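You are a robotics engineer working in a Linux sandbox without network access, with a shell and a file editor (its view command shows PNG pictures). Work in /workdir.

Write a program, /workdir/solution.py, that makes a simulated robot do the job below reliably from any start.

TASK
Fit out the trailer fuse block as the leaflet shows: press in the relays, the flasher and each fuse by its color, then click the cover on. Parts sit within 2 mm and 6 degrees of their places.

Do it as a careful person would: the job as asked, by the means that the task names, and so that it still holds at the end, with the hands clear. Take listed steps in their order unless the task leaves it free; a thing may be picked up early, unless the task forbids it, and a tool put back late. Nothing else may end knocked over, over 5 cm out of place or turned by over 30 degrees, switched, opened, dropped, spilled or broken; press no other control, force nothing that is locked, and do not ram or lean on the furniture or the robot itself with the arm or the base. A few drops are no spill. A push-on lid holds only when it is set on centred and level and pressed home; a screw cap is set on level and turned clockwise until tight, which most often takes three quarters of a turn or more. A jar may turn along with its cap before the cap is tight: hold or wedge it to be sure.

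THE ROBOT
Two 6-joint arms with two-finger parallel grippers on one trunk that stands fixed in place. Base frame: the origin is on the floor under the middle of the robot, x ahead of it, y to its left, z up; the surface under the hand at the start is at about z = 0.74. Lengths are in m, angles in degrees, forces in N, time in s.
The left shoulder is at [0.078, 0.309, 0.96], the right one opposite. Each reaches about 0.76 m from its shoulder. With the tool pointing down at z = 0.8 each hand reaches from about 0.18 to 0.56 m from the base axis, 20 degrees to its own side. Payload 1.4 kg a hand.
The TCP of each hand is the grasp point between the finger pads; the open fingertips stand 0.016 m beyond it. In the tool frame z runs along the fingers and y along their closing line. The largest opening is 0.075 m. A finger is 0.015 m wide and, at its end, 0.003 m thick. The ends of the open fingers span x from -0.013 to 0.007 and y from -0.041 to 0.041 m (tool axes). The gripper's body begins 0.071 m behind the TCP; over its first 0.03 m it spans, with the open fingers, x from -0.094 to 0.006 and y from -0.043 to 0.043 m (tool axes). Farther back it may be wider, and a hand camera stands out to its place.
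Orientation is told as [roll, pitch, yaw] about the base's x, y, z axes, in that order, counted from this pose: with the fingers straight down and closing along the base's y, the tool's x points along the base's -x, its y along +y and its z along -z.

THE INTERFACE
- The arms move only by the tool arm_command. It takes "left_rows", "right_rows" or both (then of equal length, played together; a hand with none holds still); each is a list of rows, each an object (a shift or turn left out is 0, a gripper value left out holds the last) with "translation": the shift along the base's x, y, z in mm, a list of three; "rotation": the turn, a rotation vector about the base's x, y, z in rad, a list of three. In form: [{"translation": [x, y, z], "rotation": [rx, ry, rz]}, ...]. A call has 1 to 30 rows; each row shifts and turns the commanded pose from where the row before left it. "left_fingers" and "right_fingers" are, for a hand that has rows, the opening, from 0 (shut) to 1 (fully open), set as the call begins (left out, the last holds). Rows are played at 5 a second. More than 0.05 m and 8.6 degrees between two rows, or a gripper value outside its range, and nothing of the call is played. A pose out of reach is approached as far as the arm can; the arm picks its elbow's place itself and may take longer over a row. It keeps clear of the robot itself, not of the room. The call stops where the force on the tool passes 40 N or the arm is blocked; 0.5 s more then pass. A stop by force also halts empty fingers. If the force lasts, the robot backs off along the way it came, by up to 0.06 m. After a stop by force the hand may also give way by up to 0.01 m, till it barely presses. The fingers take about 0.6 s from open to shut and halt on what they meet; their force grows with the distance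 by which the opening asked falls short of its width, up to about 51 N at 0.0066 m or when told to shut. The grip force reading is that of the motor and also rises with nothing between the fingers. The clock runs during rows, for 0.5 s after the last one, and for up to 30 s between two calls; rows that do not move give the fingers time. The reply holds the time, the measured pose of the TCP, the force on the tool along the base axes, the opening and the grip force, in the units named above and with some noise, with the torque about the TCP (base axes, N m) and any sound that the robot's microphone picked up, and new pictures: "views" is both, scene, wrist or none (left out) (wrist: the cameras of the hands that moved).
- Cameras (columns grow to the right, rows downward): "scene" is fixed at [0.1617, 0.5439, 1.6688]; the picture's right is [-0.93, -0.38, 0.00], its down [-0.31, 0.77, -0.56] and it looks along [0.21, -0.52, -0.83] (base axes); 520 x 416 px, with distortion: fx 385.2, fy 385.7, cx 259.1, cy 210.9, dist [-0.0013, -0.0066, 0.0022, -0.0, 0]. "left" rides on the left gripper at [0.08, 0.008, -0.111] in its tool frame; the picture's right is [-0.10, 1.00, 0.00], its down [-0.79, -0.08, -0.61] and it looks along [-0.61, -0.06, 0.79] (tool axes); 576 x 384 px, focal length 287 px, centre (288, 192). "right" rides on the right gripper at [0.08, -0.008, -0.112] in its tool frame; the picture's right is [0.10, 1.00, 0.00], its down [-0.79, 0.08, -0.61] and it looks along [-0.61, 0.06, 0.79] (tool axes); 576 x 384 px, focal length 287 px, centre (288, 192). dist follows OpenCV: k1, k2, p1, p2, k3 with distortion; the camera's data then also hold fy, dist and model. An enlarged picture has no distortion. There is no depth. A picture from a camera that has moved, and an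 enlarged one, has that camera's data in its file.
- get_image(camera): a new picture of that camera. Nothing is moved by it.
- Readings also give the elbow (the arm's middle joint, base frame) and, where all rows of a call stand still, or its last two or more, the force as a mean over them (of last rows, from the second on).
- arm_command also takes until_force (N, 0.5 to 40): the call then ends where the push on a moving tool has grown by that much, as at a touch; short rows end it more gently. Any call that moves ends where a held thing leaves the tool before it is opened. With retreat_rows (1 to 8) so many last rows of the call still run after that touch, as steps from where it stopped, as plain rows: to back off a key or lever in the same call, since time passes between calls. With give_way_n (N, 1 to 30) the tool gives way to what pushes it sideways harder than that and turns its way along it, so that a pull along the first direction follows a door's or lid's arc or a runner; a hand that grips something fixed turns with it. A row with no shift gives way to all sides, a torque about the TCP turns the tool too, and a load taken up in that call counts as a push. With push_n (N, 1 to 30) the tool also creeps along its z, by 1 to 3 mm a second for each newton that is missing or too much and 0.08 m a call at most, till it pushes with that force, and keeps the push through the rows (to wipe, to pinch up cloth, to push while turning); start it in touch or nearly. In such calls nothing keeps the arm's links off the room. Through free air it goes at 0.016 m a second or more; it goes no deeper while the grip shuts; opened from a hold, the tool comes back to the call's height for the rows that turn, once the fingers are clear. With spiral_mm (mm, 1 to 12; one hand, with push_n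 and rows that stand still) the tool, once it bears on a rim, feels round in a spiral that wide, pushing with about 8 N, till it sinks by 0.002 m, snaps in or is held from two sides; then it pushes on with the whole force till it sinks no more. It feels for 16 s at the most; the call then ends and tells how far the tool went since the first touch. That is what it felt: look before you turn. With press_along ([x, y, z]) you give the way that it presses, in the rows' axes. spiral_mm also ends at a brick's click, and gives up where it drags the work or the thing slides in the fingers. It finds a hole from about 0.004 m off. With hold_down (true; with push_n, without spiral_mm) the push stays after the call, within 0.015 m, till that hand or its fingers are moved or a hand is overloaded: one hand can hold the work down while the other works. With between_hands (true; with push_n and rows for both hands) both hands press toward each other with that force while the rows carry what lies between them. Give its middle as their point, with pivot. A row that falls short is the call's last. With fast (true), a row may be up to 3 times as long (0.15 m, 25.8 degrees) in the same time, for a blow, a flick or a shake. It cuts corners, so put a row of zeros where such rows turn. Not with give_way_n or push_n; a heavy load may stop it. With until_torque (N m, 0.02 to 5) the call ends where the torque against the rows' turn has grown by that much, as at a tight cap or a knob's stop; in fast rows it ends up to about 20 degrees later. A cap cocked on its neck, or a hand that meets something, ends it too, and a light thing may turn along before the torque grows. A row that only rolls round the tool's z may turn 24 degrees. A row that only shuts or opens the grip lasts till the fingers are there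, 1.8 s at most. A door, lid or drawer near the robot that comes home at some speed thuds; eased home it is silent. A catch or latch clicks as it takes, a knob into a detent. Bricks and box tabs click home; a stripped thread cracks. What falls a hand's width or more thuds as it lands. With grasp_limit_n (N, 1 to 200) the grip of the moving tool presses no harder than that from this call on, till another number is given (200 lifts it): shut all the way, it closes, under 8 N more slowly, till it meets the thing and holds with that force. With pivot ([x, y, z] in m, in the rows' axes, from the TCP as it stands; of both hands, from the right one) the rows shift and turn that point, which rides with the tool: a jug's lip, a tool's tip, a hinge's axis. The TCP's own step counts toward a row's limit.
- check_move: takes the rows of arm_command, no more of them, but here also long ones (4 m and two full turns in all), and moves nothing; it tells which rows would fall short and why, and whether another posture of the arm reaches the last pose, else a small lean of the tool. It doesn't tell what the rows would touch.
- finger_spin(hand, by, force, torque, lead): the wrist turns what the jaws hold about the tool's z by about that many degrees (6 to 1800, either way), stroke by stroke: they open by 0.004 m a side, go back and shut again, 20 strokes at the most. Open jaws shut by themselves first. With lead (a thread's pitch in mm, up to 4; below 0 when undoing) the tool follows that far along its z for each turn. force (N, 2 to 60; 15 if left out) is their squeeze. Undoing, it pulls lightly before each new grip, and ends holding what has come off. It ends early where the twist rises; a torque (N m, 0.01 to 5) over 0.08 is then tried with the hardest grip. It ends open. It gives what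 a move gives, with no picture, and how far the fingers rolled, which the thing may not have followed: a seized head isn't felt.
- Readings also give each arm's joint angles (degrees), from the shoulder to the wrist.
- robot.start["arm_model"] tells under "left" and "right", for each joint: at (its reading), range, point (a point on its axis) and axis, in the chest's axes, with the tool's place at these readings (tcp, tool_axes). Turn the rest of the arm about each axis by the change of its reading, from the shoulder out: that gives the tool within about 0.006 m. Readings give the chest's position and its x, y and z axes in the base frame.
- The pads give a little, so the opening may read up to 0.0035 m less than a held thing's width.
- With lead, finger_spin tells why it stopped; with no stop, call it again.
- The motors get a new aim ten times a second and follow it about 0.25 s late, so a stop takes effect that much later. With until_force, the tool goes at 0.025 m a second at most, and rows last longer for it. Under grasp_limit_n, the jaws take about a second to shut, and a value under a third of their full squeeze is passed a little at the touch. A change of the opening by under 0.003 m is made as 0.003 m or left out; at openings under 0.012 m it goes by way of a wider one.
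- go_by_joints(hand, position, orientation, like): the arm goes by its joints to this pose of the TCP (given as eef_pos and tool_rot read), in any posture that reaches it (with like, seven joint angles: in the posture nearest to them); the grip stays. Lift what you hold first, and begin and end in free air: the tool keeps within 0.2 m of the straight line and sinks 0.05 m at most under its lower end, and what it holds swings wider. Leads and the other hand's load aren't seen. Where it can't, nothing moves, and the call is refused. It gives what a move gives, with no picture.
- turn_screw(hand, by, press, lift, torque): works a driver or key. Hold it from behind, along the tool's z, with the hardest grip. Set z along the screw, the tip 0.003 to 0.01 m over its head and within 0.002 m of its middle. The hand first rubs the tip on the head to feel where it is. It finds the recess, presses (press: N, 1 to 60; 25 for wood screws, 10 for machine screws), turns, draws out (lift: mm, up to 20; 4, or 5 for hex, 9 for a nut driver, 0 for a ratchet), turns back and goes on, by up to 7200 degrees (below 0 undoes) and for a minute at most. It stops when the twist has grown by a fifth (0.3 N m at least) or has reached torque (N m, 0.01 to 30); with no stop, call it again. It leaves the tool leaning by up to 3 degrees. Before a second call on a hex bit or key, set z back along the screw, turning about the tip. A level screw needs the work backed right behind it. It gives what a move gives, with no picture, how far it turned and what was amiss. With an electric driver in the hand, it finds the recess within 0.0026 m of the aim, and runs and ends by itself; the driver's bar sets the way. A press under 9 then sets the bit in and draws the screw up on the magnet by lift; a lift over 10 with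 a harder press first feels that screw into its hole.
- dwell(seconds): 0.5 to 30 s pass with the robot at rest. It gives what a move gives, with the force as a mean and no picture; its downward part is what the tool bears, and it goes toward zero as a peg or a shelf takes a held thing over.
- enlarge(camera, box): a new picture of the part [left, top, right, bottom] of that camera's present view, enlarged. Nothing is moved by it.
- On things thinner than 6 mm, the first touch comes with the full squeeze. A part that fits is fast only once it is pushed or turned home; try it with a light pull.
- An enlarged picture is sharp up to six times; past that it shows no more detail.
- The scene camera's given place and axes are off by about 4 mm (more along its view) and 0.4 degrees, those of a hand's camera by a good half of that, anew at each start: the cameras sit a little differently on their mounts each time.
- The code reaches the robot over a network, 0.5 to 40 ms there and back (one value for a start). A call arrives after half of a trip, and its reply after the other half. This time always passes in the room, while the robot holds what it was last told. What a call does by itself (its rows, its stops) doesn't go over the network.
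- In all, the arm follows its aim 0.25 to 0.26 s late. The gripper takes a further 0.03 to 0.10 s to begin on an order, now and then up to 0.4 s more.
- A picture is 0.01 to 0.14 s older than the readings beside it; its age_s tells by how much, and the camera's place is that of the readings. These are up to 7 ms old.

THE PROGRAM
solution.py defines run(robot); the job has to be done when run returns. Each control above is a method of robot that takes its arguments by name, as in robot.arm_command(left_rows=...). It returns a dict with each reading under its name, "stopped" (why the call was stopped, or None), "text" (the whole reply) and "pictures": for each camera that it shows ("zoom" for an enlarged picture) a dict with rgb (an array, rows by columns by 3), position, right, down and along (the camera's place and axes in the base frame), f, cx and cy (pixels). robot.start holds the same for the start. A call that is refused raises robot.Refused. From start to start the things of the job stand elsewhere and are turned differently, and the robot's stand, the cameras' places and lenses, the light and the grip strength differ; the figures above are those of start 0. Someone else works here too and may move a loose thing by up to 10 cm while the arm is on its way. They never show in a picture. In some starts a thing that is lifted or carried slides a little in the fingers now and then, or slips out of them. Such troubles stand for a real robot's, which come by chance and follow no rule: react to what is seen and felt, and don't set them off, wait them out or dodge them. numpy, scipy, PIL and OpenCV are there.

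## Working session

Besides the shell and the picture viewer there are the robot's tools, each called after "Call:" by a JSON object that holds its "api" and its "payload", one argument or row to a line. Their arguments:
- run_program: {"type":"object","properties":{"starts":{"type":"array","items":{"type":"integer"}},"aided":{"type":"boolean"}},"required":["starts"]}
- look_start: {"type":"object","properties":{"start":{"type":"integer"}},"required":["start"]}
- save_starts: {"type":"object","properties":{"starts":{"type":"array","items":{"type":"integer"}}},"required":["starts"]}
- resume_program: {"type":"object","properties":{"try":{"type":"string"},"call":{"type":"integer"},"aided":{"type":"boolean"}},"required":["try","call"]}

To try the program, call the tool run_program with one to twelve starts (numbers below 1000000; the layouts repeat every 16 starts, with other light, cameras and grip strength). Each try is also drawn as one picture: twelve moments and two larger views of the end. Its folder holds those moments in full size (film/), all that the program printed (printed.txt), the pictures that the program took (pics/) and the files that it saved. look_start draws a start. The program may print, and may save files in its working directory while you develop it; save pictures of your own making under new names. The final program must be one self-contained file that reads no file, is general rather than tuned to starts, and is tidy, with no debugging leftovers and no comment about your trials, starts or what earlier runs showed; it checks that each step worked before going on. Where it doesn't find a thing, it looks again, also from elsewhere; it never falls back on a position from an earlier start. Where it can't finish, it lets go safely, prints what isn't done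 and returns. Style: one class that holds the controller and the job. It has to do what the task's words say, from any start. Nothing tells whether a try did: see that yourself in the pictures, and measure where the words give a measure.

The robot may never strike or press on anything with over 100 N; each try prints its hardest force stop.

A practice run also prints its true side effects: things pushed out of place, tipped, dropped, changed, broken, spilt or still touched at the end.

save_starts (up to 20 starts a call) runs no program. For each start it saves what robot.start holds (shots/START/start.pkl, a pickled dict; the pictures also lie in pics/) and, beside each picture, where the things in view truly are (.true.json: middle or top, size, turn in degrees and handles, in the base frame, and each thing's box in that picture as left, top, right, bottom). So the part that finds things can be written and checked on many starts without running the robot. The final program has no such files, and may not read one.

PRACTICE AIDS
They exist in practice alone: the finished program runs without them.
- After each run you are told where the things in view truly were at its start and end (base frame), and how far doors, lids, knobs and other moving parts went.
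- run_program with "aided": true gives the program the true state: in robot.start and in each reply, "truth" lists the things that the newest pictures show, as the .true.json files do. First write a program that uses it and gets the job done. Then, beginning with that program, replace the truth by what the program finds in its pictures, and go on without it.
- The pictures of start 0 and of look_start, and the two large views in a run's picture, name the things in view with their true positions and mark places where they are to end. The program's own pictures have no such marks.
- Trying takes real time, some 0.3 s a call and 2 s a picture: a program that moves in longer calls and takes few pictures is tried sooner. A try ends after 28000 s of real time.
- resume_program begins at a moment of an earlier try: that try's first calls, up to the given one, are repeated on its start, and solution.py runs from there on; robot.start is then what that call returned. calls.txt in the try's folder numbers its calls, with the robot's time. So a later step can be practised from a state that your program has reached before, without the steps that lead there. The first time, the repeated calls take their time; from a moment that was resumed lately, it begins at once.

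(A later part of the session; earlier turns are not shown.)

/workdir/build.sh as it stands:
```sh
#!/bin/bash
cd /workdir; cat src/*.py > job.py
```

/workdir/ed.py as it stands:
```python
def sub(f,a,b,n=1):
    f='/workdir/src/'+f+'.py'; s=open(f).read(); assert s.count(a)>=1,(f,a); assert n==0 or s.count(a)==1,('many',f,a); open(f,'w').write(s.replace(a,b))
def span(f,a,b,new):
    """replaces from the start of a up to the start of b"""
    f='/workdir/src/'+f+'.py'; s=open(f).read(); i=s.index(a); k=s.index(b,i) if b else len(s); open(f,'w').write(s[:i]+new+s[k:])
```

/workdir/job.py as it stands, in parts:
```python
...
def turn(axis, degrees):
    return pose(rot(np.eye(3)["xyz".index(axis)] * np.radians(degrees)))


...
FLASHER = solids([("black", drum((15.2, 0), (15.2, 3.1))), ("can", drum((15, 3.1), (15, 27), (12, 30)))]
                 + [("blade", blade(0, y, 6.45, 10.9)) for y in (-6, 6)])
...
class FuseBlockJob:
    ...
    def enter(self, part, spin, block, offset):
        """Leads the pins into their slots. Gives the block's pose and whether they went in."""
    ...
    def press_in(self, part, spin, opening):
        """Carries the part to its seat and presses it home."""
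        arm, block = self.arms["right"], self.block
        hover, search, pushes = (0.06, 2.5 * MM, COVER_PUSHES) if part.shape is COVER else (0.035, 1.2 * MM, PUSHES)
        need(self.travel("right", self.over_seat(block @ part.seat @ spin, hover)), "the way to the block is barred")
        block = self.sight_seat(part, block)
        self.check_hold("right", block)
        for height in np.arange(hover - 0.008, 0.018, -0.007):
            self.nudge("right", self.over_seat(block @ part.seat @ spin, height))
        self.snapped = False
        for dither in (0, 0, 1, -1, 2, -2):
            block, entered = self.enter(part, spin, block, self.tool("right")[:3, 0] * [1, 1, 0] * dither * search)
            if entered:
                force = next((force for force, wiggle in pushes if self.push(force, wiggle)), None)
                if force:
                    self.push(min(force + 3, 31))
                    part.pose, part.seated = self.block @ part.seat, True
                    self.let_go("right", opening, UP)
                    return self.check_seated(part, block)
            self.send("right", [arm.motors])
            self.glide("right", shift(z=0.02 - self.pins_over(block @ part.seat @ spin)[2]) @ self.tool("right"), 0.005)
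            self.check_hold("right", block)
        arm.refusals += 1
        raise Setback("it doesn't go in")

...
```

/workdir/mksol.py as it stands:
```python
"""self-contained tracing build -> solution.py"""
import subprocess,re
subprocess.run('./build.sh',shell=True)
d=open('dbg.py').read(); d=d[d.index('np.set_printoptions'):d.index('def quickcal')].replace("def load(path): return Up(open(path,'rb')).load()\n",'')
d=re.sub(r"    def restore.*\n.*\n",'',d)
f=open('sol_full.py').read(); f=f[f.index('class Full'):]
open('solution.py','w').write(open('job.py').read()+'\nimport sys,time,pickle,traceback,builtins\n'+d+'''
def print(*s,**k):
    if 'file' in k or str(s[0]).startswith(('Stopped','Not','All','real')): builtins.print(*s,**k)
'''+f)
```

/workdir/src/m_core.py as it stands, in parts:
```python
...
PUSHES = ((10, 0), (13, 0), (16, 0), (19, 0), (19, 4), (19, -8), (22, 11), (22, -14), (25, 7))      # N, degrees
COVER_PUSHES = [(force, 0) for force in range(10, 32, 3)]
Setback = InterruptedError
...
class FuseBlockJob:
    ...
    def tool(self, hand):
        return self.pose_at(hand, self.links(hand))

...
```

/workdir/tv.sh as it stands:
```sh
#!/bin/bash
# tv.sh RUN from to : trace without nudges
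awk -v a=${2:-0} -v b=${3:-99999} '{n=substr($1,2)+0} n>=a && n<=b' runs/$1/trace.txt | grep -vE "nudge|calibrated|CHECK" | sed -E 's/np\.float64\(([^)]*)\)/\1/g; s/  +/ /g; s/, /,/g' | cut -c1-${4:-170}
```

```bash
cd /workdir && cat src/e_fit.py src/f_bench.py
```

```text
# ---------------------------------------------------------------- fitting shapes to pictures

def tones(view):
    """The picture with its darks spread, its colour differences stressed and its grain smoothed."""
    if not hasattr(view, "tones"):
        root = np.sqrt(cv2.GaussianBlur(view.rgb.astype(np.float32), (0, 0), 0.7) + 8)
        grey = root.mean(2, keepdims=True)
        view.tones = (grey + 1.5 * (root - grey)) / np.float32(np.sqrt(3))
    return view.tones


def edge_maps(view, scale):
    """How clearly an edge runs through each pixel of the shrunk picture, for twelve directions of its normal."""
    kept = vars(view).setdefault("edge_maps", {})
    if scale in kept:
        return kept[scale]
    small = cv2.resize(tones(view), None, fx=scale, fy=scale, interpolation=cv2.INTER_AREA)
    gx, gy = cv2.Scharr(small, -1, 1, 0) / 16, cv2.Scharr(small, -1, 0, 1) / 16
    xx, xy, yy = (gx * gx).sum(2), (gx * gy).sum(2), (gy * gy).sum(2)
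    maps = []
    for angle in np.arange(12) * np.pi / 12:
        c, s = np.float32(np.cos(angle)), np.float32(np.sin(angle))
        across = np.maximum(c * c * xx + 2 * c * s * xy + s * s * yy, 0)
        clear = np.sqrt(across / (across + 0.5)) * (across / (xx + yy + 1e-6)) ** 4
        maps.append(cv2.GaussianBlur(clear, (0, 0), 0.8))
    return kept.setdefault(scale, np.array(maps))


def screens_in(view, T):
    """The planes of what may hide things in this view, in the frame of the pose T."""
    screens = [planes @ inv(place) @ T for place, planes in view.screens]
    for top in view.tops:
        plugged = T[2, 2] > 0.9 and box_distance(top, T[:3, 3]) < 0.008
        sides = np.c_[np.vstack([np.eye(3), -np.eye(3)]), 3 * MM - np.tile(top.half, 2)]
        screens.append(SOCKET if plugged else sides @ top.inverse @ T)
    return screens


def match_outline(view, shape, guesses, reach):
    """Slides each guessed pose's outline over the picture, by up to reach. Gives (score, pose) for each."""
    step = max(0.8 * MM, shape.corners.max() / 45)
    depth = np.linalg.norm(guesses[0][:3, 3] - view.camera[:3, 3])
    scale = min(1.0, 2 ** (round(3 * np.log2(depth / (view.f * step))) / 3))
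    span = int(reach * view.f / depth * scale) + 1
    maps = np.pad(edge_maps(view, scale), ((0, 0), (span, span), (span, span)), constant_values=0.15)
    windows = np.lib.stride_tricks.sliding_window_view(maps, (2 * span + 1, 2 * span + 1), axis=(1, 2))
    found = []
    for T in guesses:
        seen = outline(shape, at(inv(T), view.camera[:3, 3]), screens_in(view, T))
        uv = project(view, at(T, seen.points))
        along = project(view, at(T, seen.points + seen.tangents * MM)) - uv
        way = np.round(np.arctan2(along[:, 0], -along[:, 1]) * 12 / np.pi).astype(int) % 12
        u, v = np.round((uv + 0.5) * scale - 0.5).astype(int).T
        inside = (u >= 0) & (v >= 0) & (u < windows.shape[2]) & (v < windows.shape[1])
        weight = np.linalg.norm(along, axis=1) * depth / view.f / MM
        score = np.tensordot(weight[inside], windows[way[inside], v[inside], u[inside]] - 0.15, 1)
        score /= np.sqrt(weight.sum() + 20)
        row, column = np.unravel_index(score.argmax(), score.shape)
        middle = at(inv(view.camera), T[:3, 3])
        moved = np.r_[np.array([column - span, row - span]) / scale / view.f * middle[2], 0]
        found.append((score.max(), shift(*view.camera[:3, :3] @ moved) @ T))
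    return found


def edge_offsets(view, T, seen, reach):
    """For each outline point, how far out along its normal the picture's edge lies, and how clear it is."""
    steps = np.linspace(-1, 1, 41) * (reach + 0.6 * MM)
    probes = (seen.points[:, None, None] + seen.normals[:, None, None] * steps[:, None, None]
              + seen.tangents[:, None, None] * np.array([[-0.5], [0], [0.5]]) * MM)
    uv = project(view, at(T, probes))
    pixel = np.linalg.norm(T[:3, 3] - view.camera[:3, 3]) / view.f
    width = max(0.8 * pixel, 0.15 * MM, reach / 8) / (steps[1] - steps[0])
    slope = gaussian_filter1d(sample(tones(view), uv).mean(2), width, axis=1, order=1, mode="nearest")
    slope = np.linalg.norm(slope, axis=2) * width * 2.5
    crest = np.zeros_like(slope, bool)
    crest[:, 1:-1] = (slope[:, 1:-1] >= slope[:, :-2]) & (slope[:, 1:-1] > slope[:, 2:])
    clear = crest * slope / (slope + 0.8)
    best = np.clip((clear * np.exp(-0.5 * (steps / reach) ** 2)).argmax(1), 1, 39)
    inside = in_picture(view, uv[:, 20, 1], 3)
    return (steps[0] + peak_place(slope, best) * (steps[1] - steps[0]),
            np.clip(clear[np.arange(len(best)), best] * 2 - 0.25, 0, 1) * inside, inside)


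def fit_shape(view, shape, T, doubt, home, reaches):
    """Refines a shape's pose on a picture's edges.

    doubt is the covariance, in the shape's frame, of its way from the expected pose (home)."""
    prior, eye = np.linalg.inv(doubt), view.camera[:3, 3]
    for reach in np.array(reaches) * MM:
        seen = outline(shape, at(inv(T), eye), screens_in(view, T))
        if len(seen.points) < 15:
            return None
        offset, clear, inside = edge_offsets(view, T, seen, reach)
        found = at(T, seen.points + seen.normals * offset[:, None])
        planes = unit(np.cross(found - eye, seen.tangents @ T[:3, :3].T))
        points, planes, clear = seen.points[inside], planes[inside], clear[inside]
        if len(points) < 15:
            return None
        for k in range(5):
            local = planes @ T[:3, :3]
            miss = ((at(T, points) - eye) * planes).sum(1)
            J = np.c_[local, np.cross(points, local)]
            weight = clear / (1 + (miss / (reach * (0.8 if k < 2 else 0.5))) ** 2) ** 2 / (0.4 * MM) ** 2
            information = J.T @ (J * weight[:, None]) + prior
            T = T @ twist(-np.linalg.solve(information, J.T @ (weight * miss) + prior @ untwist(inv(home) @ T)))
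    away = untwist(inv(home) @ T)
    return SimpleNamespace(pose=T, spread=np.linalg.inv(information), strain=away @ prior @ away,
                           hits=clear * np.exp(-0.5 * (miss / (0.4 * reach)) ** 2))


def doubt_of(millimetres, degrees):
    return np.diag(np.r_[np.broadcast_to(millimetres, 3) * MM, np.radians(np.broadcast_to(degrees, 3))] ** 2)

# ---------------------------------------------------------------- reading the bench

HUES = {"red": 0, "orange": 22, "yellow": 45, "green": 134, "blue": 223, "purple": 276}
RACK_HEIGHT, CELL = 0.018, 0.002
RACK_SIZES = ((0.048, 0.25, RACK_HEIGHT), (0.046, 0.19, RACK_HEIGHT))
CHART = np.mgrid[-0.3:0.2:CELL, -0.54:0.54:CELL, 0:1].transpose(1, 2, 3, 0)[:, :, 0] + [0, 0, RACK_HEIGHT - BLOCK_HEIGHT]


def disc(diameter):
    return cv2.getStructuringElement(cv2.MORPH_ELLIPSE, (int(diameter / CELL) | 1,) * 2)


def morph(mask, operation, diameter):
    return cv2.morphologyEx(mask.astype(np.uint8), operation, disc(diameter)) > 0


def unhidden(view, points):
    """Whether points of the base frame are in the picture and not behind a screen."""
    towards = unit(view.camera[:3, 3] - points)
    seen = in_picture(view, project(view, points), 2)
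    for planes in screens_in(view, np.eye(4)):
        seen[seen] = ~pierced(planes, points[seen], towards[seen])
    return seen


def well_placed(uv):
    """Whether pixels of a wide view lie inside it and beside the open fingers."""
    aside = abs(uv[..., 0] - 288)
    return (aside < 255) & (uv[..., 1] > 25) & (uv[..., 1] < np.where(aside > 190, 250, 150))


def colours(rgb, white):
    """Hue, saturation and value, with the table's top as white."""
    return np.moveaxis(cv2.cvtColor((rgb / white).astype(np.float32), cv2.COLOR_RGB2HSV), -1, 0)


def hue_distance(hue, name):
    return abs((hue - HUES[name] + 180) % 360 - 180)


def has_hue(hue, saturation, name, least, leeway=1.0):
    """Orange has to be more vivid than the racks' wood."""
    return ((hue_distance(hue, name) < leeway * (12 if HUES[name] < 90 else 24))
            & (saturation > (0.59 if name == "orange" else least)))


def chart_view(view, block):
    """The bench as seen from above, cell by cell, with the steepness of the view on each cell."""
    points = at(block, CHART)
    seen = morph(unhidden(view, points.reshape(-1, 3)).reshape(points.shape[:2]), cv2.MORPH_ERODE, 0.016)
    steep = seen * unit(view.camera[:3, 3] - points)[..., 2]
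    rgb = sample(cv2.GaussianBlur(view.rgb.astype(np.float32), (0, 0), 0.8), project(view, points)) + 3
    near = rgb[(steep > 0.5) & (abs(CHART[..., 0] + 0.065) < 0.14) & (abs(CHART[..., 1]) < 0.43) & ~ON_BOARD]
    white = view.white
    if len(near) > 500:
        near = near[near[:, 1] >= np.percentile(near[:, 1], 30)]
        warmth = near[:, 0] / near[:, 1]
        white = np.median(near[warmth <= np.median(warmth)], axis=0)
    hue, saturation, value = colours(rgb, white)
    return SimpleNamespace(steep=steep, white=white, hue=hue, saturation=saturation, value=value,
                           wood=(abs(hue - 25) < 12) & (saturation > 0.27) & (saturation < 0.58) & (value > 0.72),
                           bare=(saturation < 0.09) & (value > 0.55) & (value < 1.25))


ON_BOARD = (abs(CHART[..., 0]) < 0.074) & (abs(CHART[..., 1]) < 0.128)


def blurred(cells, width):
    return cv2.GaussianBlur(cells.astype(np.float32), (0, 0), width / CELL)


def signs_of(part, seen):
    """How much each cell of a chart looks like the part."""
    if part.shape is FUSE:
        return has_hue(seen.hue, seen.saturation, part.colour, 0.45) & (seen.value > (0.75 if part.colour == "orange" else 0.3))
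    if part.shape is FLASHER:
        level = np.log(seen.value + 0.05)
        return 3 * abs(level - blurred(level, 0.006)) * (seen.saturation < 0.45) * ~seen.wood
    if part.shape is COVER:
        return morph((seen.value < 0.8) & (seen.saturation < 0.3), cv2.MORPH_OPEN, 0.03)
    return morph(seen.value < 0.4, cv2.MORPH_OPEN, 0.008)


def merged(charts, layers):
    """The mean of one layer of each chart, in which the steep views count most."""
    weights = [seen.steep ** 6 for seen in charts]
    return sum(w * layer for w, layer in zip(weights, layers)) / np.maximum(sum(weights), 0.1)


def spots(part, charts, taken):
    """The places on the charts that look a little like the part, the likeliest first."""
    bench = blurred(merged(charts, [seen.bare | seen.wood for seen in charts]), 0.025)
    signs = merged(charts, [signs_of(part, seen) for seen in charts]) * np.where(taken, 0.25, 1)
    score = blurred(signs, 0.04 if part.shape is COVER else 0.009) * np.clip(bench / 0.5, 0.2, 1) ** (part.shape is not COVER)
    top = (score > 0.025) & (score == cv2.dilate(score, disc(0.045))) & (abs(CHART[..., 0] + 0.05) < 0.2)
    return CHART[top][np.argsort(-score[top])]


def find_racks(wood, block):
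    """Boxes where the racks' outlines cover the most of the chart's votes for wood."""
    wood, racks = np.where(ON_BOARD, -1, wood).astype(np.float32), []
    for size in RACK_SIZES:
        span = np.mgrid[-70:71, -70:71, 0:1].transpose(1, 2, 3, 0)[:, :, 0] * CELL
        best = (0,)
        for angle in range(-90, 90, 2):
            cover = cv2.filter2D(wood, -1, (box_distance(box(turn("z", angle), size), span) < 0).astype(np.float32))
            best = max(best, (cover.max(), angle, np.unravel_index(cover.argmax(), cover.shape)))
        if best[0] > 0.2 * size[0] * size[1] / CELL ** 2:
            racks.append(box(block @ shift(*CHART[best[2]]) @ shift(z=-RACK_HEIGHT / 2) @ turn("z", best[1]), size))
            wood[box_distance(racks[-1], at(block, CHART)) < 0.005] = -1
    return racks


LEAFLET_FEET = np.array([shift(x, 0.24, -BLOCK_HEIGHT) @ turn("z", angle)
                         for x in np.arange(0.04, 0.2, 0.004) for angle in range(-20, 21, 2)])


def leaflet_votes(view, block):
    """For each pose that the leaflet's foot may have, how much of it has bare table before it and paper behind."""
    probes = np.mgrid[-0.012:0.0121:0.008, -0.18:0.181:0.01, 0:1].reshape(3, -1).T
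    points = placed(block @ LEAFLET_FEET, probes)
    red = np.log(sample(view.rgb[..., 0].astype(np.float32), project(view, points)) + 5).reshape(len(points), 4, -1)
    seen = unhidden(view, points.reshape(-1, 3)).reshape(red.shape).all(1)
    step = red[:, 2] - red[:, :2].max(1) - abs(red[:, 0] - red[:, 1])
    return (np.clip(step / 0.1, 0, 1) * seen).sum(1)


def attitudes(shape, whole=False):
    """The ways in which a part can rest on a flat top; those that look alike only once, unless whole."""
    spins = range(0, 360 if whole or shape is RELAY else 180, 30 if shape is FLASHER else 90)
    lying = [turn("x", 90) @ turn("z", spin) for spin in spins] * (shape is not COVER)
    return lying + [np.eye(4)] * (shape is RELAY or shape is COVER) + [turn("x", 180)] * (shape is RELAY or shape is FLASHER)


def steady(shape, T):
    """Whether a part would be laid down in this attitude: not on its head, nor a fuse on its edge."""
    return T[2, 2] > -0.5 and (shape is not FUSE or abs(T[2, 1]) > 0.5)


def resting(shape, attitude, level):
    """The pose with this attitude whose middle lies over the origin and whose lowest point is at the level."""
    T = attitude @ shift(*-shape.middle)
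    return shift(z=level - at(T, shape.corners)[:, 2].min()) @ T


def may_carry(top, point, tops):
    """Whether a point lies over this top and over none of the others, as far as their places are known."""
    return all(beside_box(one, point) * (1 if one is top else -1) < 0.01 for one in tops)


def settled(shape, T, tops):
    """The pose nearest to T in which the part lies on one of the tops or is plugged into it."""
    up, middle = T[2, :3], at(T, shape.middle)
    flat = unit(up * [1, 1, 0] if shape is FLASHER and abs(up[2]) < 0.7 else np.where(abs(up) == abs(up).max(), up, 0))
    attitude = pose(T[:3, :3] @ rot(np.cross(flat, up)))
    under = [top for top in tops + [TABLE] if may_carry(top, middle, tops)] or [TABLE]
    rests = [resting(shape, attitude, top.top) for top in under]
    rests += [shift(z=top.top) @ attitude for top in under if top is not TABLE and flat[2] > 0.5]
    return shift(*middle[:2]) @ min(rests, key=lambda rest: abs(rest[2, 3] - T[2, 3]))


def along_ray(view, shape, T, height):
    """Moves a pose along the camera's ray through it until the shape's middle is at this height."""
    middle = at(T, shape.middle)
    return shift(*on_plane(view, project(view, middle), height) - middle) @ T


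def in_frame(T, doubt):
    """A covariance along the base's axes, as one along the axes of T."""
    R = np.kron(np.eye(2), T[:3, :3])
    return R.T @ doubt @ R


def looks_like(view, part, T):
    """Whether the picture has the part's colour within its body."""
    shape = part.shape
    grid = np.mgrid[-1:1:5j, -1:1:5j, -1:1:5j].reshape(3, -1).T
    points = at(T, shape.middle + grid * np.r_[0.55 * shape.corners.max(0)[:2], 0.6 * shape.middle[2]])
    points = points[unhidden(view, points)]
    if len(points) < 10:
        return False
    hue, saturation, value = colours(sample(view.rgb, project(view, points))[None] + 3.0, view.white)[:, 0]
    if shape is FUSE:
        lit = np.angle(((saturation * value) ** 3 * np.exp(1j * np.radians(hue))).sum(), deg=True)
        return (part.colour == min(HUES, key=lambda name: hue_distance(lit, name))
                and has_hue(hue, saturation, part.colour, 0.3, 1.35).mean() > 0.5)
    return np.median(saturation) < 0.4 and (shape is not RELAY or np.percentile(value, 35) < 0.6)


def stripe_shown(view, T):
    """How much brighter a relay's head is at its stripe than at its other three sides, if the head is seen."""
    line = np.linspace([-10, -9, 26.6], [-10, 9, 26.6], 9) * MM
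    points = [at(T @ turn("z", spin), line) for spin in (0, 90, 180, 270)]
    if T[:3, 2] @ unit(view.camera[:3, 3] - points[0][4]) < 0.2:
        return 0.0
    light = [np.percentile(sample(view.rgb, project(view, p[shown])).mean(1), 30) if shown.sum() > 3 else np.nan
             for p in points for shown in [unhidden(view, p)]]
    return float(np.clip(np.nan_to_num(np.log((light[0] + 10) / (np.fmax.reduce(light[1:]) + 10))), -1, 1))


def base_shown(view, T):
    """How much darker a flasher is round its base than round its head."""
    angle = np.arctan2(*at(inv(T), view.camera[:3, 3])[1::-1]) + np.linspace(-1, 1, 15)
    rings = [at(T, np.c_[r * np.cos(angle), r * np.sin(angle), 0 * angle + z] * MM) for r, z in ((15.2, 1.3), (14, 28))]
    shown = unhidden(view, rings[0]) & unhidden(view, rings[1])
    base, head = (sample(view.rgb, project(view, ring)).mean(1) + 10 for ring in rings)
    return float(np.clip(np.median(np.log(head / base)[shown]), -1, 1)) if shown.sum() > 3 else 0.0


def best_fit(view, part, tries):
    """Fits the part from each (start, expected pose, doubt) and keeps the fit that explains the picture best."""
    reaches = (4, 2, 1.5, 1) if part.shape is COVER else (2, 1.5, 1, 0.6)
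    fits = [fit_shape(view, part.shape, start, doubt, home, reaches) for start, home, doubt in tries]
    fits = [fit for fit in fits if fit and looks_like(view, part, fit.pose)]
    for fit in fits:
        count = len(fit.hits)
        marks = stripe_shown if part.shape is RELAY else base_shown if part.shape is FLASHER else None
        fit.rating = ((fit.hits - 0.2).sum() / np.sqrt(count * (count + 30)) / 0.8 - 0.004 * fit.strain
                      + (0.1 * marks(view, fit.pose) if marks else 0))
    return max(fits, key=lambda fit: fit.rating, default=None)


def rests_in(view, shape, point, reach):
    """How a part may rest near a point: (its pose over the origin, the top under it, whether that is usual)."""
    rests = []
    for top in [TABLE] + [one for one in view.tops if beside_box(one, point) < reach]:
        rests += [(resting(shape, T, top.top), top, top is TABLE and steady(shape, T)) for T in attitudes(shape)]
        rests += [(shift(z=top.top), top, top is not view.tops[-1])] if top is not TABLE else []
    return rests


def recognise(view, part, point, reach):
    """The best fit of a part that rests, in any attitude, near a point of the picture."""
    shape, found, fits = part.shape, {True: [], False: []}, []
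    yaws = range(0, 180, 3) if shape is COVER else range(0, 360, 12)
    for rest, top, usual in rests_in(view, shape, point, reach):
        height = at(rest, shape.middle)[2]
        place = shift(*on_plane(view, project(view, point), height)[:2])
        matches = match_outline(view, shape, [place @ turn("z", yaw) @ rest for yaw in yaws], reach)
        matches = ((score, along_ray(view, shape, T, height)) for score, T in sorted(matches, key=lambda match: -match[0]))
        found[usual] += itertools.islice(((score, T) for score, T in matches if may_carry(top, at(T, shape.middle), view.tops)
                                          and looks_like(view, part, T)), 3)
    for usual, matches in found.items():
        starts = [T for _, T in sorted(matches, key=lambda match: -match[0])[:8 if usual else 4]]
        fit = best_fit(view, part, [(T, T, in_frame(T, doubt_of((4, 4, 3), (4, 4, 10)))) for T in starts])
        if fit:
            fit.rating -= 0.1 * (not usual)
            fits.append(fit)
    return max(fits, key=lambda one: one.rating, default=None)


def track(view, part, T, doubt, reach):
    """The best fit of a part that is expected at the pose T, with a covariance along its own axes.

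    With a wide reach, the part may also prove to be spun about its axis."""
    shape = part.shape
    variances, axes = np.linalg.eigh(doubt[3:, 3:] * np.outer(*[[1, 1, shape is not FLASHER]] * 2))
    steps = np.arange(-2, 2.1, 0.5) if variances[2] > np.radians(2.5) ** 2 else [0]
    tilts = [shift(*shape.middle) @ pose(rot(axes[:, 2] * np.sqrt(variances[2]) * k)) @ shift(*-shape.middle) for k in steps]
    matches = sorted(match_outline(view, shape, [T @ tilt for tilt in tilts], reach), key=lambda match: -match[0])
    starts = [start for _, start in matches[:2]]
    fit = best_fit(view, part, [(start, T, doubt) for start in starts + [T]])
    angles = (90, 180, 270) if shape is RELAY else [*range(-75, -10, 15), *range(15, 91, 15)] if shape is FLASHER else ()
    spins = [turn("z", angle) for angle in angles if reach > 0.006]
    spun = best_fit(view, part, [((fit.pose if fit else starts[0]) @ spin, T @ spin, in_frame(spin, doubt)) for spin in spins])
    return spun if spun and (not fit or spun.rating > fit.rating + 0.04) else fit
```

```bash
cd /workdir && export OMP_NUM_THREADS=1 && python3 - <<'E'
from ed import *
sub('m_core','''COVER_PUSHES = ''','''TRIES = ((0, 0), (0, 0), (1, 0), (-1, 0), (2, 0), (-2, 0))              # steps aside and degrees round the seat's axis
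FLASHER_TRIES = ((0, 0), (0, 0), (1, 0), (-1, 0), (0, 24), (0, -24))
COVER_PUSHES = ''')
sub('q_act','''        for dither in (0, 0, 1, -1, 2, -2):
            block, entered = self.enter(part, spin, block, self.tool("right")[:3, 0] * [1, 1, 0] * dither * search)
''','''        for steps, roll in FLASHER_TRIES if part.shape is FLASHER else TRIES:
            aside = self.tool("right")[:3, 0] * [1, 1, 0] * steps * search
            block, entered = self.enter(part, spin @ turn("z", roll), block, aside)
''')
E
./build.sh; (python3 mock.py 0 0 1 & python3 mock.py 0 3 4; wait); python3 mksol.py; python3 -c "import solution"
```

```text
0 | lef p6l m2 | rig p1r | fla p9l m2 | red p0r | gre p4l m2 | yel p12r s6 p6l m2 | pur p4l m2 | blu p6l m2 | ora p0r | cov p1r ['All parts are pressed in and the cover is on.'] sim 423 real 28
3 | lef p4l m2 | rig p4l m1 | fla p6l m2 | red p6l m2 | gre p5l m2 | yel p5l m2 | pur p0r | blu p8l m2 | ora p7l m2 | cov p1r ['All parts are pressed in and the cover is on.'] sim 453 real 39
1 | lef p6l m2 | rig p4l m2 | fla p6l m1 | red p11l minf s4 p4l m2 | gre p4l m2 | yel p0r | pur p6l m2 | blu p9l m2 | ora p6l m2 | cov p1r ['All parts are pressed in and the cover is on.'] sim 462 real 38
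4 | lef p4l m2 | rig p4l m2 | fla p4l m1 | red p4l m2 | gre p6l m2 | yel p5l m2 | pur p6l m2 | blu p4l m2 | ora p6l m2 | cov p1r ['All parts are pressed in and the cover is on.'] sim 477 real 44
```

Call:
{"api": "run_program", "payload": {
  "starts": [80,81,83,84],
  "aided": true
}}

```text
start 80: the program ran to its end; ended at 744 s after 755 calls; force stops 0; side effects: none; picture: runs/028_start80/film.png
truly, at the start (base frame, m): maxi fuse middle [0.415, -0.009, 0.763], turned -90.0 degrees; maxi fuse middle [0.48, 0.136, 0.744], turned -150.0 degrees; maxi fuse middle [0.337, -0.203, 0.744], turned 54.0 degrees; maxi fuse middle [0.366, -0.085, 0.744], turned -177.0 degrees; maxi fuse middle [0.356, 0.002, 0.744], turned -105.0 degrees; maxi fuse middle [0.415, -0.047, 0.763], turned -90.0 degrees; cube relay middle [0.573, 0.213, 0.754], turned -8.0 degrees; cube relay middle [0.535, 0.035, 0.765], turned -90.0 degrees; flasher can middle [0.621, -0.041, 0.755], turned -15.0 degrees; fuse cover middle [0.516, -0.555, 0.776], turned 70.0 degrees
truly, at the end (base frame, m): maxi fuse middle [0.527, -0.145, 0.781], turned -90.0 degrees; maxi fuse middle [0.527, -0.179, 0.781], turned 90.0 degrees; maxi fuse middle [0.528, -0.213, 0.781], turned 90.0 degrees; maxi fuse middle [0.527, -0.247, 0.781], turned 90.0 degrees; maxi fuse middle [0.527, -0.281, 0.781], turned 90.0 degrees; maxi fuse middle [0.527, -0.315, 0.781], turned -90.0 degrees; cube relay middle [0.575, -0.295, 0.784], turned -89.0 degrees; cube relay middle [0.575, -0.165, 0.784], turned -90.0 degrees; flasher can middle [0.575, -0.23, 0.786], turned 90.0 degrees; fuse cover middle [0.55, -0.23, 0.8], turned 90.0 degrees
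All parts are pressed in and the cover is on.
real 1130 s

start 81: the program ran to its end; ended at 883 s after 889 calls; force stops 1, the hardest at 40 N; side effects: none; picture: runs/028_start81/film.png
truly, at the start (base frame, m): maxi fuse middle [0.302, 0.05, 0.744], turned -1.0 degrees; maxi fuse middle [0.301, 0.257, 0.744], turned 139.0 degrees; maxi fuse middle [0.365, 0.015, 0.763], turned -90.0 degrees; maxi fuse middle [0.285, 0.099, 0.744], turned -92.0 degrees; maxi fuse middle [0.316, 0.175, 0.744], turned -117.0 degrees; maxi fuse middle [0.311, -0.094, 0.744], turned -51.0 degrees; cube relay middle [0.529, 0.234, 0.754], turned 81.0 degrees; cube relay middle [0.415, 0.151, 0.754], turned 93.0 degrees; flasher can middle [0.389, -0.244, 0.755], turned -121.0 degrees; fuse cover middle [0.438, -0.386, 0.776], turned 10.0 degrees; fuse leaflet middle [0.703, 0.113, 0.873], turned -99.0 degrees
truly, at the end (base frame, m): maxi fuse middle [0.477, -0.045, 0.781], turned -90.0 degrees; maxi fuse middle [0.477, -0.079, 0.781], turned 90.0 degrees; maxi fuse middle [0.477, -0.113, 0.781], turned -90.0 degrees; maxi fuse middle [0.477, -0.147, 0.781], turned 90.0 degrees; maxi fuse middle [0.477, -0.181, 0.781], turned 90.0 degrees; maxi fuse middle [0.477, -0.215, 0.781], turned 90.0 degrees; cube relay middle [0.525, -0.065, 0.784], turned -90.0 degrees; cube relay middle [0.525, -0.195, 0.784], turned -89.0 degrees; flasher can middle [0.525, -0.13, 0.786], turned -92.0 degrees; fuse cover middle [0.5, -0.13, 0.8], turned 90.0 degrees
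All parts are pressed in and the cover is on.
real 1325 s

start 83: the program ran to its end; ended at 1054 s after 845 calls; force stops 0; side effects: none; picture: runs/028_start83/film.png
truly, at the start (base frame, m): maxi fuse middle [0.382, -0.115, 0.744], turned -8.0 degrees; maxi fuse middle [0.257, 0.098, 0.744], turned 33.0 degrees; maxi fuse middle [0.254, -0.113, 0.744], turned -154.0 degrees; maxi fuse middle [0.315, -0.021, 0.763], turned -90.0 degrees; maxi fuse middle [0.235, -0.041, 0.744], turned -65.0 degrees; maxi fuse middle [0.289, -0.264, 0.744], turned -60.0 degrees; cube relay middle [0.37, 0.074, 0.754], turned -163.0 degrees; cube relay middle [0.383, 0.012, 0.754], turned 22.0 degrees; flasher can middle [0.479, -0.034, 0.755], turned -22.0 degrees; fuse cover middle [0.364, -0.535, 0.776], turned 104.0 degrees; fuse leaflet middle [0.665, -0.033, 0.873], turned -96.0 degrees
truly, at the end (base frame, m): maxi fuse middle [0.427, -0.195, 0.781], turned 90.0 degrees; maxi fuse middle [0.427, -0.229, 0.781], turned 90.0 degrees; maxi fuse middle [0.427, -0.263, 0.781], turned 90.0 degrees; maxi fuse middle [0.427, -0.297, 0.781], turned -90.0 degrees; maxi fuse middle [0.427, -0.331, 0.781], turned 90.0 degrees; maxi fuse middle [0.427, -0.365, 0.781], turned 90.0 degrees; cube relay middle [0.475, -0.215, 0.784], turned -89.0 degrees; cube relay middle [0.475, -0.345, 0.784], turned -90.0 degrees; flasher can middle [0.475, -0.28, 0.786], turned 90.0 degrees; fuse cover middle [0.45, -0.28, 0.8], turned 90.0 degrees
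All parts are pressed in and the cover is on.
real 1458 s

start 84: the program ran to its end; ended at 854 s after 801 calls; force stops 0; side effects: none; picture: runs/028_start84/film.png
truly, at the start (base frame, m): maxi fuse middle [0.373, 0.107, 0.744], turned -95.0 degrees; maxi fuse middle [0.238, 0.266, 0.744], turned -180.0 degrees; maxi fuse middle [0.255, 0.054, 0.744], turned -159.0 degrees; maxi fuse middle [0.26, 0.118, 0.744], turned -106.0 degrees; maxi fuse middle [0.373, 0.22, 0.744], turned 110.0 degrees; maxi fuse middle [0.314, -0.063, 0.744], turned -28.0 degrees; cube relay middle [0.547, 0.243, 0.754], turned 91.0 degrees; cube relay middle [0.513, 0.177, 0.754], turned -100.0 degrees; flasher can middle [0.507, 0.09, 0.755], turned 75.0 degrees; fuse cover middle [0.392, -0.409, 0.776], turned -113.0 degrees; fuse leaflet middle [0.681, 0.178, 0.873], turned -89.0 degrees
truly, at the end (base frame, m): maxi fuse middle [0.427, 0.005, 0.781], turned 90.0 degrees; maxi fuse middle [0.427, -0.029, 0.781], turned 90.0 degrees; maxi fuse middle [0.427, -0.063, 0.781], turned 90.0 degrees; maxi fuse middle [0.427, -0.097, 0.781], turned 90.0 degrees; maxi fuse middle [0.427, -0.131, 0.781], turned 90.0 degrees; maxi fuse middle [0.427, -0.165, 0.781], turned 90.0 degrees; cube relay middle [0.475, -0.145, 0.784], turned -90.0 degrees; cube relay middle [0.475, -0.015, 0.784], turned -90.0 degrees; flasher can middle [0.475, -0.08, 0.786], turned 89.0 degrees; fuse cover middle [0.45, -0.08, 0.8], turned -90.0 degrees; motor leaflet middle [0.666, -0.3, 0.873], turned 90.0 degrees; fuse leaflet middle [0.681, 0.178, 0.873], turned -89.0 degrees
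All parts are pressed in and the cover is on.
real 1270 s
```

```bash
cd /workdir && python3 sm.py 028; grep -h "SETBACK\|stopped" runs/028_start8*/trace.txt | cut -c1-160
```

```text
028_start80
   cal #42 59s:
   benc #93 83s: I I I I I I I I I I
   left #145 46s: P0r gr3 E <#133 stop stopped in row 2 (right hand):> *snap <#135 stop stopped in row 4 (right hand):> <#137 stop stopped in row 5 (right hand):>
   righ #213 68s: P6l gl1 M2 gr2 E *snap
   flas #354 115s: P7l gl3 M2 gr2 e(-0,2,1) e(-8,1,1) e(-4,0,0) E *snap
   red #418 64s: P7l gl2 M1 gr1 E *snap
   gree #481 61s: P5l gl0 M2 gr1 E *snap
   yell #531 38s: P0r gr1 E *snap
   purp #572 33s: P0r gr1 E *snap
   blue #634 64s: P3l gl0 M1 gr1 E *snap
   oran #701 68s: P5l gl1 M1 gr1 E *snap <#692 stop stopped in row 4 (right hand):>
   cove #752 39s: P1r gr1 E *snap
028_start81
   cal #42 56s:
   benc #92 72s: I I I I I I I I I I
   left #158 72s: P4l P4l gl1 M1 gr0 E *snap
   righ #265 114s: P5l gl1 M2 gr1 <#200 stop stopped in row 27 (right hand)> [#200 the way to the block i] [#200 it slipped out of the ] i i I P0r gr1 E *snap
   flas #398 113s: P7l gl1 M1 gr1 e(2,1,0) e(2,2,0) e(-0,2,0) E *snap
   red #453 41s: P0r gr2 E *snap <#444 stop stopped in row 2 (right hand):>
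   gree #547 78s: P5l gl2 M2 gr0 e(0,-2,0) e(2,2,0) E *snap
   yell #634 90s: P3l gl1 M1 gr1 [#584 the right hand couldn'] M2 gr1 E *snap
   purp #713 78s: P3l gl1 M2 gr1 e(5,-0,-1) E *snap
   blue #777 64s: P4l gl0 M1 gr1 E *snap
   oran #842 64s: P3l gl1 M1 gr1 E *snap
   cove #887 36s: P0r gr1 E *snap
028_start83
   cal #42 57s:
   benc #95 80s: I I I I I I I I I i I
   left #161 76s: P7l gl2 M1 gr1 E *snap
   righ #231 72s: P4l P4l gl1 M1 gr2 E *snap
   flas #362 311s: P11l P15r P6l P16r [#242 the pictures don't agr] P6l P16r P6l P16r [#254 the pictures don't agr] P7l P16r P7l P17r gr1 S3 P3l gl1 M1 gr1 E *snap
   red #427 67s: P4l gl1 M2 gr2 E *snap
   gree #526 86s: P4l gl1 M1 [#459 the right hand couldn'] M1 gr2 e(-1,-1,0) E *snap
   yell #590 64s: P5l gl1 M2 gr2 E *snap
   purp #691 105s: P9r gr0 S4 P3l gl1 M1 gr2 E *snap
   blue #755 63s: P4l gl1 M1 gr2 E *snap
   oran #798 35s: P0r gr2 E *snap
   cove #843 34s: P0r gr0 E *snap
028_start84
   cal #42 57s:
   benc #91 65s: I I I I I I I I I I
   left #154 71s: P4l gl1 M1 gr1 E *snap
   righ #221 68s: P4l gl2 M1 gr0 E *snap
   flas #303 80s: P5l gl0 M2 gr3 e(-2,-2,1) E *snap
   red #367 70s: P6l gl1 M2 gr1 E *snap
   gree #458 99s: P10l gl0 Minf S4 P3l gl1 M1 gr1 E *snap
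   yell #541 81s: P3l gl1 M1 gr1 e(0,0,-2) E *snap
   purp #603 68s: P3l gl1 M1 gr2 E *snap
   blue #694 90s: P5l gl0 M1 [#635 the right hand couldn'] M2 gr1 E *snap
   oran #756 64s: P4l gl1 M1 gr1 E *snap
   cove #799 33s: P0r gr1 E *snap
#133 t176.2 stopped right stopped in row 2 (right hand): the arm was blocked; the commanded pose is now the measured one []
#135 t178.8 stopped right stopped in row 4 (right hand): the arm was blocked; the commanded pose is now the measured one []
#137 t181.6 stopped right stopped in row 5 (right hand): the arm was blocked; the commanded pose is now the measured one []
#692 t691.0 stopped right stopped in row 4 (right hand): the arm was blocked; the commanded pose is now the measured one []
#200 t254.2 stopped right stopped in row 27 (right hand): the held thing left the tool; the commanded pose is now the measured one []
#200 t254.2 SETBACK right relay the way to the block is barred
#200 t254.2 SETBACK right relay it slipped out of the fingers
#444 t461.0 stopped right stopped in row 2 (right hand): the force on the tool passed its limit at 40 N (the readings are from after the stop); the commanded po
#584 t582.4 SETBACK yellow fuse the right hand couldn't take it
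#242 t347.4 SETBACK flasher the pictures don't agree on how it lies
#254 t417.4 SETBACK flasher the pictures don't agree on how it lies
#459 t695.3 SETBACK green fuse the right hand couldn't take it
#635 t696.1 SETBACK blue fuse the right hand couldn't take it
```

View /workdir/runs/028_start81/film.png

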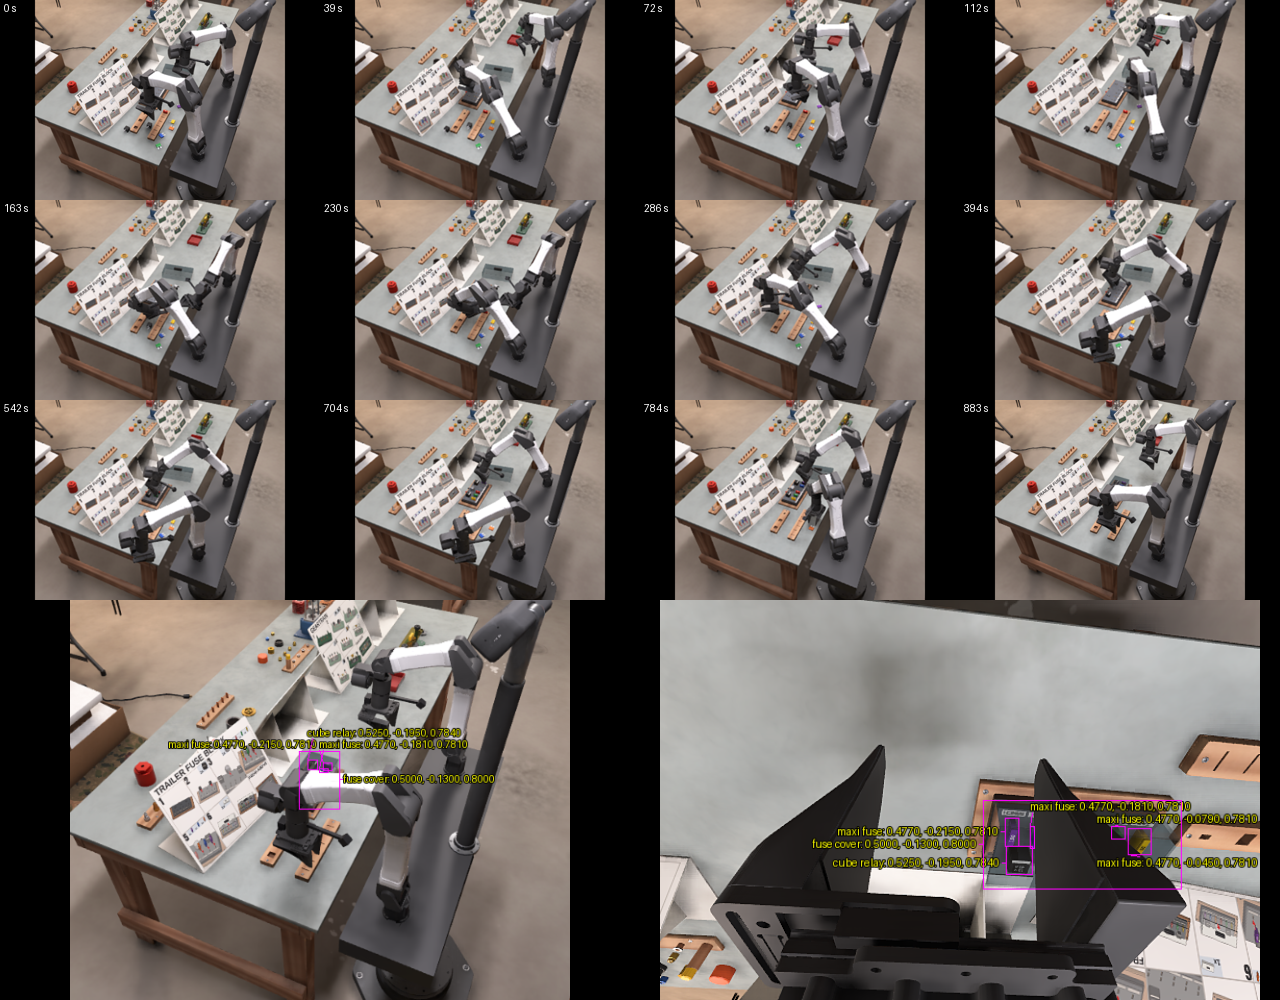

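```bash
cd /workdir && ./tv.sh 028_start81 432 450 200 | grep -v nudge; echo; ./tv.sh 028_start81 566 586 200 | grep -v nudge;  echo; ./tv.sh 028_start83 231 275 200 | grep -v "nudge\|approach"; 
```

```text
#432 t452.7 marks 1 (174,70) 185
#432 t452.7 seat [3.1,0.8,8.5,0.3,-0.4,-0.1]
#433 t453.5 pins 0.009 [-2.7 -0.9 11.5]
#434 t454.3 pins 0.005 [5.1 3. 1.2]
#435 t454.3 marks 1 (175,72) 181
#435 t454.3 seat [-3.5,-1.1,-8.2,-0.2,0.5,-0.0]
#436 t455.2 pins 0.002 [-2.2 -2.2 2.5]
#437 t455.9 pins -0.001 [-2.3 -1.7 2.3]
#438 t456.6 pins -0.004 [-2.9 -1.2 0.3]
#439 t457.6 push 4 0.0 [ 0.5 -0.3 5.1] 0.008 False
#440 t458.5 push 7 0.0 [-0.3 -0.5 8.7] 0.008 False
#441 t458.5 marks 1 (163,67) 165
#441 t458.5 seat [1.3,1.1,0.6,0.1,-0.0,-0.0]
#442 t458.5 hold right (0.66,[2.0,-0.1,16.6,0.2,-1.2,-0.1]) (0.69,[2.1,-0.1,16.5,0.2,-1.8,-0.1])
#442 t458.5 entered? [-1. -0. -7.4]
#443 t459.7 push 10 0 [-0.1 -1.2 14.3] 0.008 False
#444 t461.0 ['heard: snap']
#444 t461.0 stopped right stopped in row 2 (right hand): the force on the tool passed its limit at 40 N (the readings are from after the stop); the commanded pose is now the measured one []
#444 t461.0 push 13 0 [-1.7 -0.8 4.9] 0.008 True
#446 t462.9 push 16 0.0 [-0.1 -0.6 18.6] 0.008 True
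#450 t466.8 travel right [ 0.441 -0.113 0.85 ] ways 1 rows 1 spare 0.014 0.022 True

#567 t569.6 sight yellow fuse right (0.69,[0.2,0.5,-0.0,-0.3,0.1,0.1])
#568 t570.5 approach right 0.023 [0.7 2.5 3.2]
#569 t571.2 approach right 0.017 [-0.9 1.8 1.4]
#570 t572.0 approach right 0.017 [-0.4 1.2 2. ]
#571 t572.0 sight yellow fuse right (0.63,[-0.5,-1.9,0.1,0.1,0.0,0.0])
#572 t572.8 approach right 0.023 [ -3.6 -2.4 -10.9]
#573 t573.5 approach right 0.017 [1.5 0.7 2.6]
#574 t574.3 approach right 0.017 [-1.1 0.1 -1.3]
#575 t574.3 sight yellow fuse right (0.57,[-0.7,0.2,-1.0,0.5,0.0,0.2])
#576 t575.1 approach right 0.011 [-2.3 -0.7 -2.6]
#577 t575.8 approach right 0.011 [-1.8 -0.6 -2.6]
#578 t576.6 approach right 0.006 [-0.9 -0.2 0.3]
#579 t577.3 approach right 0 [-1.5 -1.6 2. ]
#580 t578.0 approach right 0 [-0. -1.7 1.6]
#581 t578.8 approach right 0 [-0. -0.6 1.1]
#582 t579.9 shut right 0.0 off [1.0,-0.3,0.8,-0.0,-0.1,0.1]
#584 t582.4 SETBACK yellow fuse the right hand couldn't take it
#585 t582.4 hold left (0.76,[-3.1,0.0,14.7,0.1,0.3,-0.1]) (0.78,[-3.1,0.0,14.8,0.2,0.2,-0.1])
#585 t582.4 meeting 2.1 (array([180.,20.,0.,8.,0.]),[345.0,-10.0,840.0,-33.8,35.2,24.6])
#585 t582.4 travel left [ 0.345 -0.01 0.84 ] ways 1 rows 5 spare 0.002 0.018 True
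#585 t582.4 travel right [ 0.24 -0.46 0.96] ways 1 rows 19 spare 0.018 0.022 True

#231 t285.3 seated? right relay (0.77,[0.8,-0.0,-0.0,0.1,-0.1,-0.3])
#231 t285.3 plan flasher 11.0 left 180 [ 60. -110. -2. 7. 0.] 0.034999999999999996
#231 t285.3 travel left [ 0.477 -0.026 0.813] ways 1 rows 17 spare 0.002 0.014 True
#233 t293.0 sight flasher left (0.65,[-2.7,-1.7,-0.8,1.4,-0.5,-34.1])
#233 t293.0 fresh (0.65,[-2.6,-1.6,-0.8,1.5,-0.6,-33.6])
#233 t293.0 plan flasher 15.7 right 231 [ 75. -62. -2. 7. 0.] 0.044
#233 t293.0 travel right [ 0.478 -0.039 0.811] ways 2 rows 14 spare 0.001 0.006 True
#233 t293.0 travel left [0.24 0.46 0.96] ways 1 rows 17 spare 0.008 0.015 True
#236 t311.9 sight flasher right (0.8,[4.6,1.1,1.3,0.8,0.2,-1.9])
#236 t311.9 fresh (0.8,[4.6,1.1,1.2,0.9,-0.7,94.1])
#236 t311.9 plan flasher 6.6 left 304 [ 105. -100. -6. 7. 0.] 0.034999999999999996
#236 t311.9 travel left [ 0.478 -0.03 0.81 ] ways 1 rows 17 spare 0.002 0.008 True
#236 t311.9 travel right [ 0.24 -0.46 0.96] ways 2 rows 19 spare 0.006 0.000 True
#239 t327.7 sight flasher left (0.62,[-4.3,-2.3,-1.8,1.7,-0.1,1.8])
#239 t327.7 fresh (0.61,[-4.4,-1.9,-1.7,2.0,-0.3,3.5])
#239 t327.7 plan flasher 16.0 right 231 [ 75. -62. -2. 7. 0.] 0.044
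#239 t327.7 travel right [ 0.478 -0.038 0.811] ways 2 rows 18 spare 0.002 0.006 True
#239 t327.7 travel left [0.24 0.46 0.96] ways 1 rows 17 spare 0.008 0.011 True
#242 t347.4 sight flasher right (0.8,[4.9,0.5,2.2,0.8,0.1,-0.7])
#242 t347.4 fresh (0.8,[4.9,0.6,2.2,1.3,-0.3,33.4])
#242 t347.4 SETBACK flasher the pictures don't agree on how it lies
#242 t347.4 plan flasher 6.6 left 302 [ 105. -110. -6. 7. 0.] 0.034999999999999996
#242 t347.4 travel left [ 0.479 -0.028 0.809] ways 1 rows 17 spare 0.002 0.007 True
#242 t347.4 travel right [ 0.24 -0.46 0.96] ways 2 rows 18 spare 0.007 0.005 True
#245 t362.9 sight flasher left (0.55,[-5.2,-2.6,-1.8,1.5,0.2,-0.2])
#245 t362.9 fresh (0.54,[-5.3,-2.1,-1.7,1.7,0.1,2.5])
#245 t362.9 plan flasher 16.5 right 231 [ 75. -62. -2. 7. 0.] 0.044
#245 t362.9 travel right [ 0.478 -0.039 0.811] ways 2 rows 18 spare 0.002 0.005 True
#245 t362.9 travel left [0.24 0.46 0.96] ways 1 rows 17 spare 0.007 0.007 True
#248 t382.1 sight flasher right (0.78,[5.6,1.2,1.9,0.5,0.1,-0.9])
#248 t382.1 fresh (0.79,[5.6,1.3,1.8,1.0,-0.7,65.2])
#248 t382.1 plan flasher 6.9 left 304 [ 105. -100. -6. 7. 0.] 0.034999999999999996
#248 t382.1 travel left [ 0.479 -0.03 0.81 ] ways 1 rows 17 spare 0.002 0.008 True
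#248 t382.1 travel right [ 0.24 -0.46 0.96] ways 2 rows 18 spare 0.007 0.019 True
#251 t397.7 sight flasher left (0.63,[-5.0,-2.3,-1.9,1.6,0.1,1.9])
#251 t397.7 fresh (0.63,[-5.0,-1.9,-1.8,1.9,-0.0,3.4])
#251 t397.7 plan flasher 16.6 right 231 [ 75. -62. -2. 7. 0.] 0.044
#251 t397.7 travel right [ 0.478 -0.039 0.811] ways 2 rows 18 spare 0.002 0.006 True
#251 t397.7 travel left [0.24 0.46 0.96] ways 1 rows 17 spare 0.008 0.011 True
#254 t417.4 sight flasher right (0.8,[3.9,0.9,2.6,0.6,0.1,-2.3])
#254 t417.4 fresh (0.8,[3.9,1.0,2.6,0.8,-0.5,63.7])
#254 t417.4 SETBACK flasher the pictures don't agree on how it lies
#254 t417.4 plan flasher 7.5 left 302 [ 105. -110. -6. 7. 0.] 0.034999999999999996
#254 t417.4 travel left [ 0.478 -0.028 0.809] ways 1 rows 17 spare 0.002 0.007 True
#254 t417.4 travel right [ 0.24 -0.46 0.96] ways 2 rows 19 spare 0.006 -0.002 True
#257 t433.8 sight flasher left (0.53,[-4.1,-1.8,-2.5,1.7,-0.0,2.6])
#257 t433.8 fresh (0.53,[-4.1,-1.5,-2.4,1.8,-0.2,4.9])
#257 t433.8 plan flasher 16.8 right 231 [ 75. -62. -2. 7. 0.] 0.044
#257 t433.8 travel right [ 0.478 -0.039 0.811] ways 2 rows 18 spare 0.002 0.006 True
#257 t433.8 travel left [0.24 0.46 0.96] ways 1 rows 17 spare 0.007 0.010 True
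#260 t453.6 sight flasher right (0.83,[4.0,0.3,2.8,0.6,0.3,-1.7])
#260 t453.6 fresh (0.83,[4.0,0.3,2.8,0.6,0.2,4.0])
#260 t453.6 plan flasher 7.7 left 259 [ 90. -125. -6. 7. 0.] 0.034999999999999996
#260 t453.6 travel left [ 0.481 -0.025 0.808] ways 1 rows 16 spare 0.002 0.005 True
#260 t453.6 travel right [ 0.24 -0.46 0.96] ways 2 rows 18 spare 0.007 0.003 True
#263 t468.9 sight flasher left (0.75,[-4.2,-3.6,-2.7,1.2,0.0,1.4])
#263 t468.9 fresh (0.74,[-4.2,-3.4,-2.7,1.3,-0.1,2.0])
#263 t468.9 plan flasher 17.1 right 231 [ 75. -62. -2. 7. 0.] 0.044
#263 t468.9 travel right [ 0.477 -0.039 0.811] ways 2 rows 18 spare 0.002 0.006 True
#263 t468.9 travel left [0.24 0.46 0.96] ways 1 rows 16 spare 0.009 0.006 True
#266 t488.0 sight flasher right (0.82,[4.5,0.8,2.4,0.4,0.2,-0.6])
#266 t488.0 fresh (0.82,[4.5,0.8,2.3,0.7,0.1,4.2])
#268 t490.7 sight flasher right (0.85,[-0.8,-0.5,-1.4,0.6,0.1,-1.4])
#272 t493.0 sight flasher right (0.86,[-0.7,0.4,-0.6,0.1,0.0,-0.3])
```

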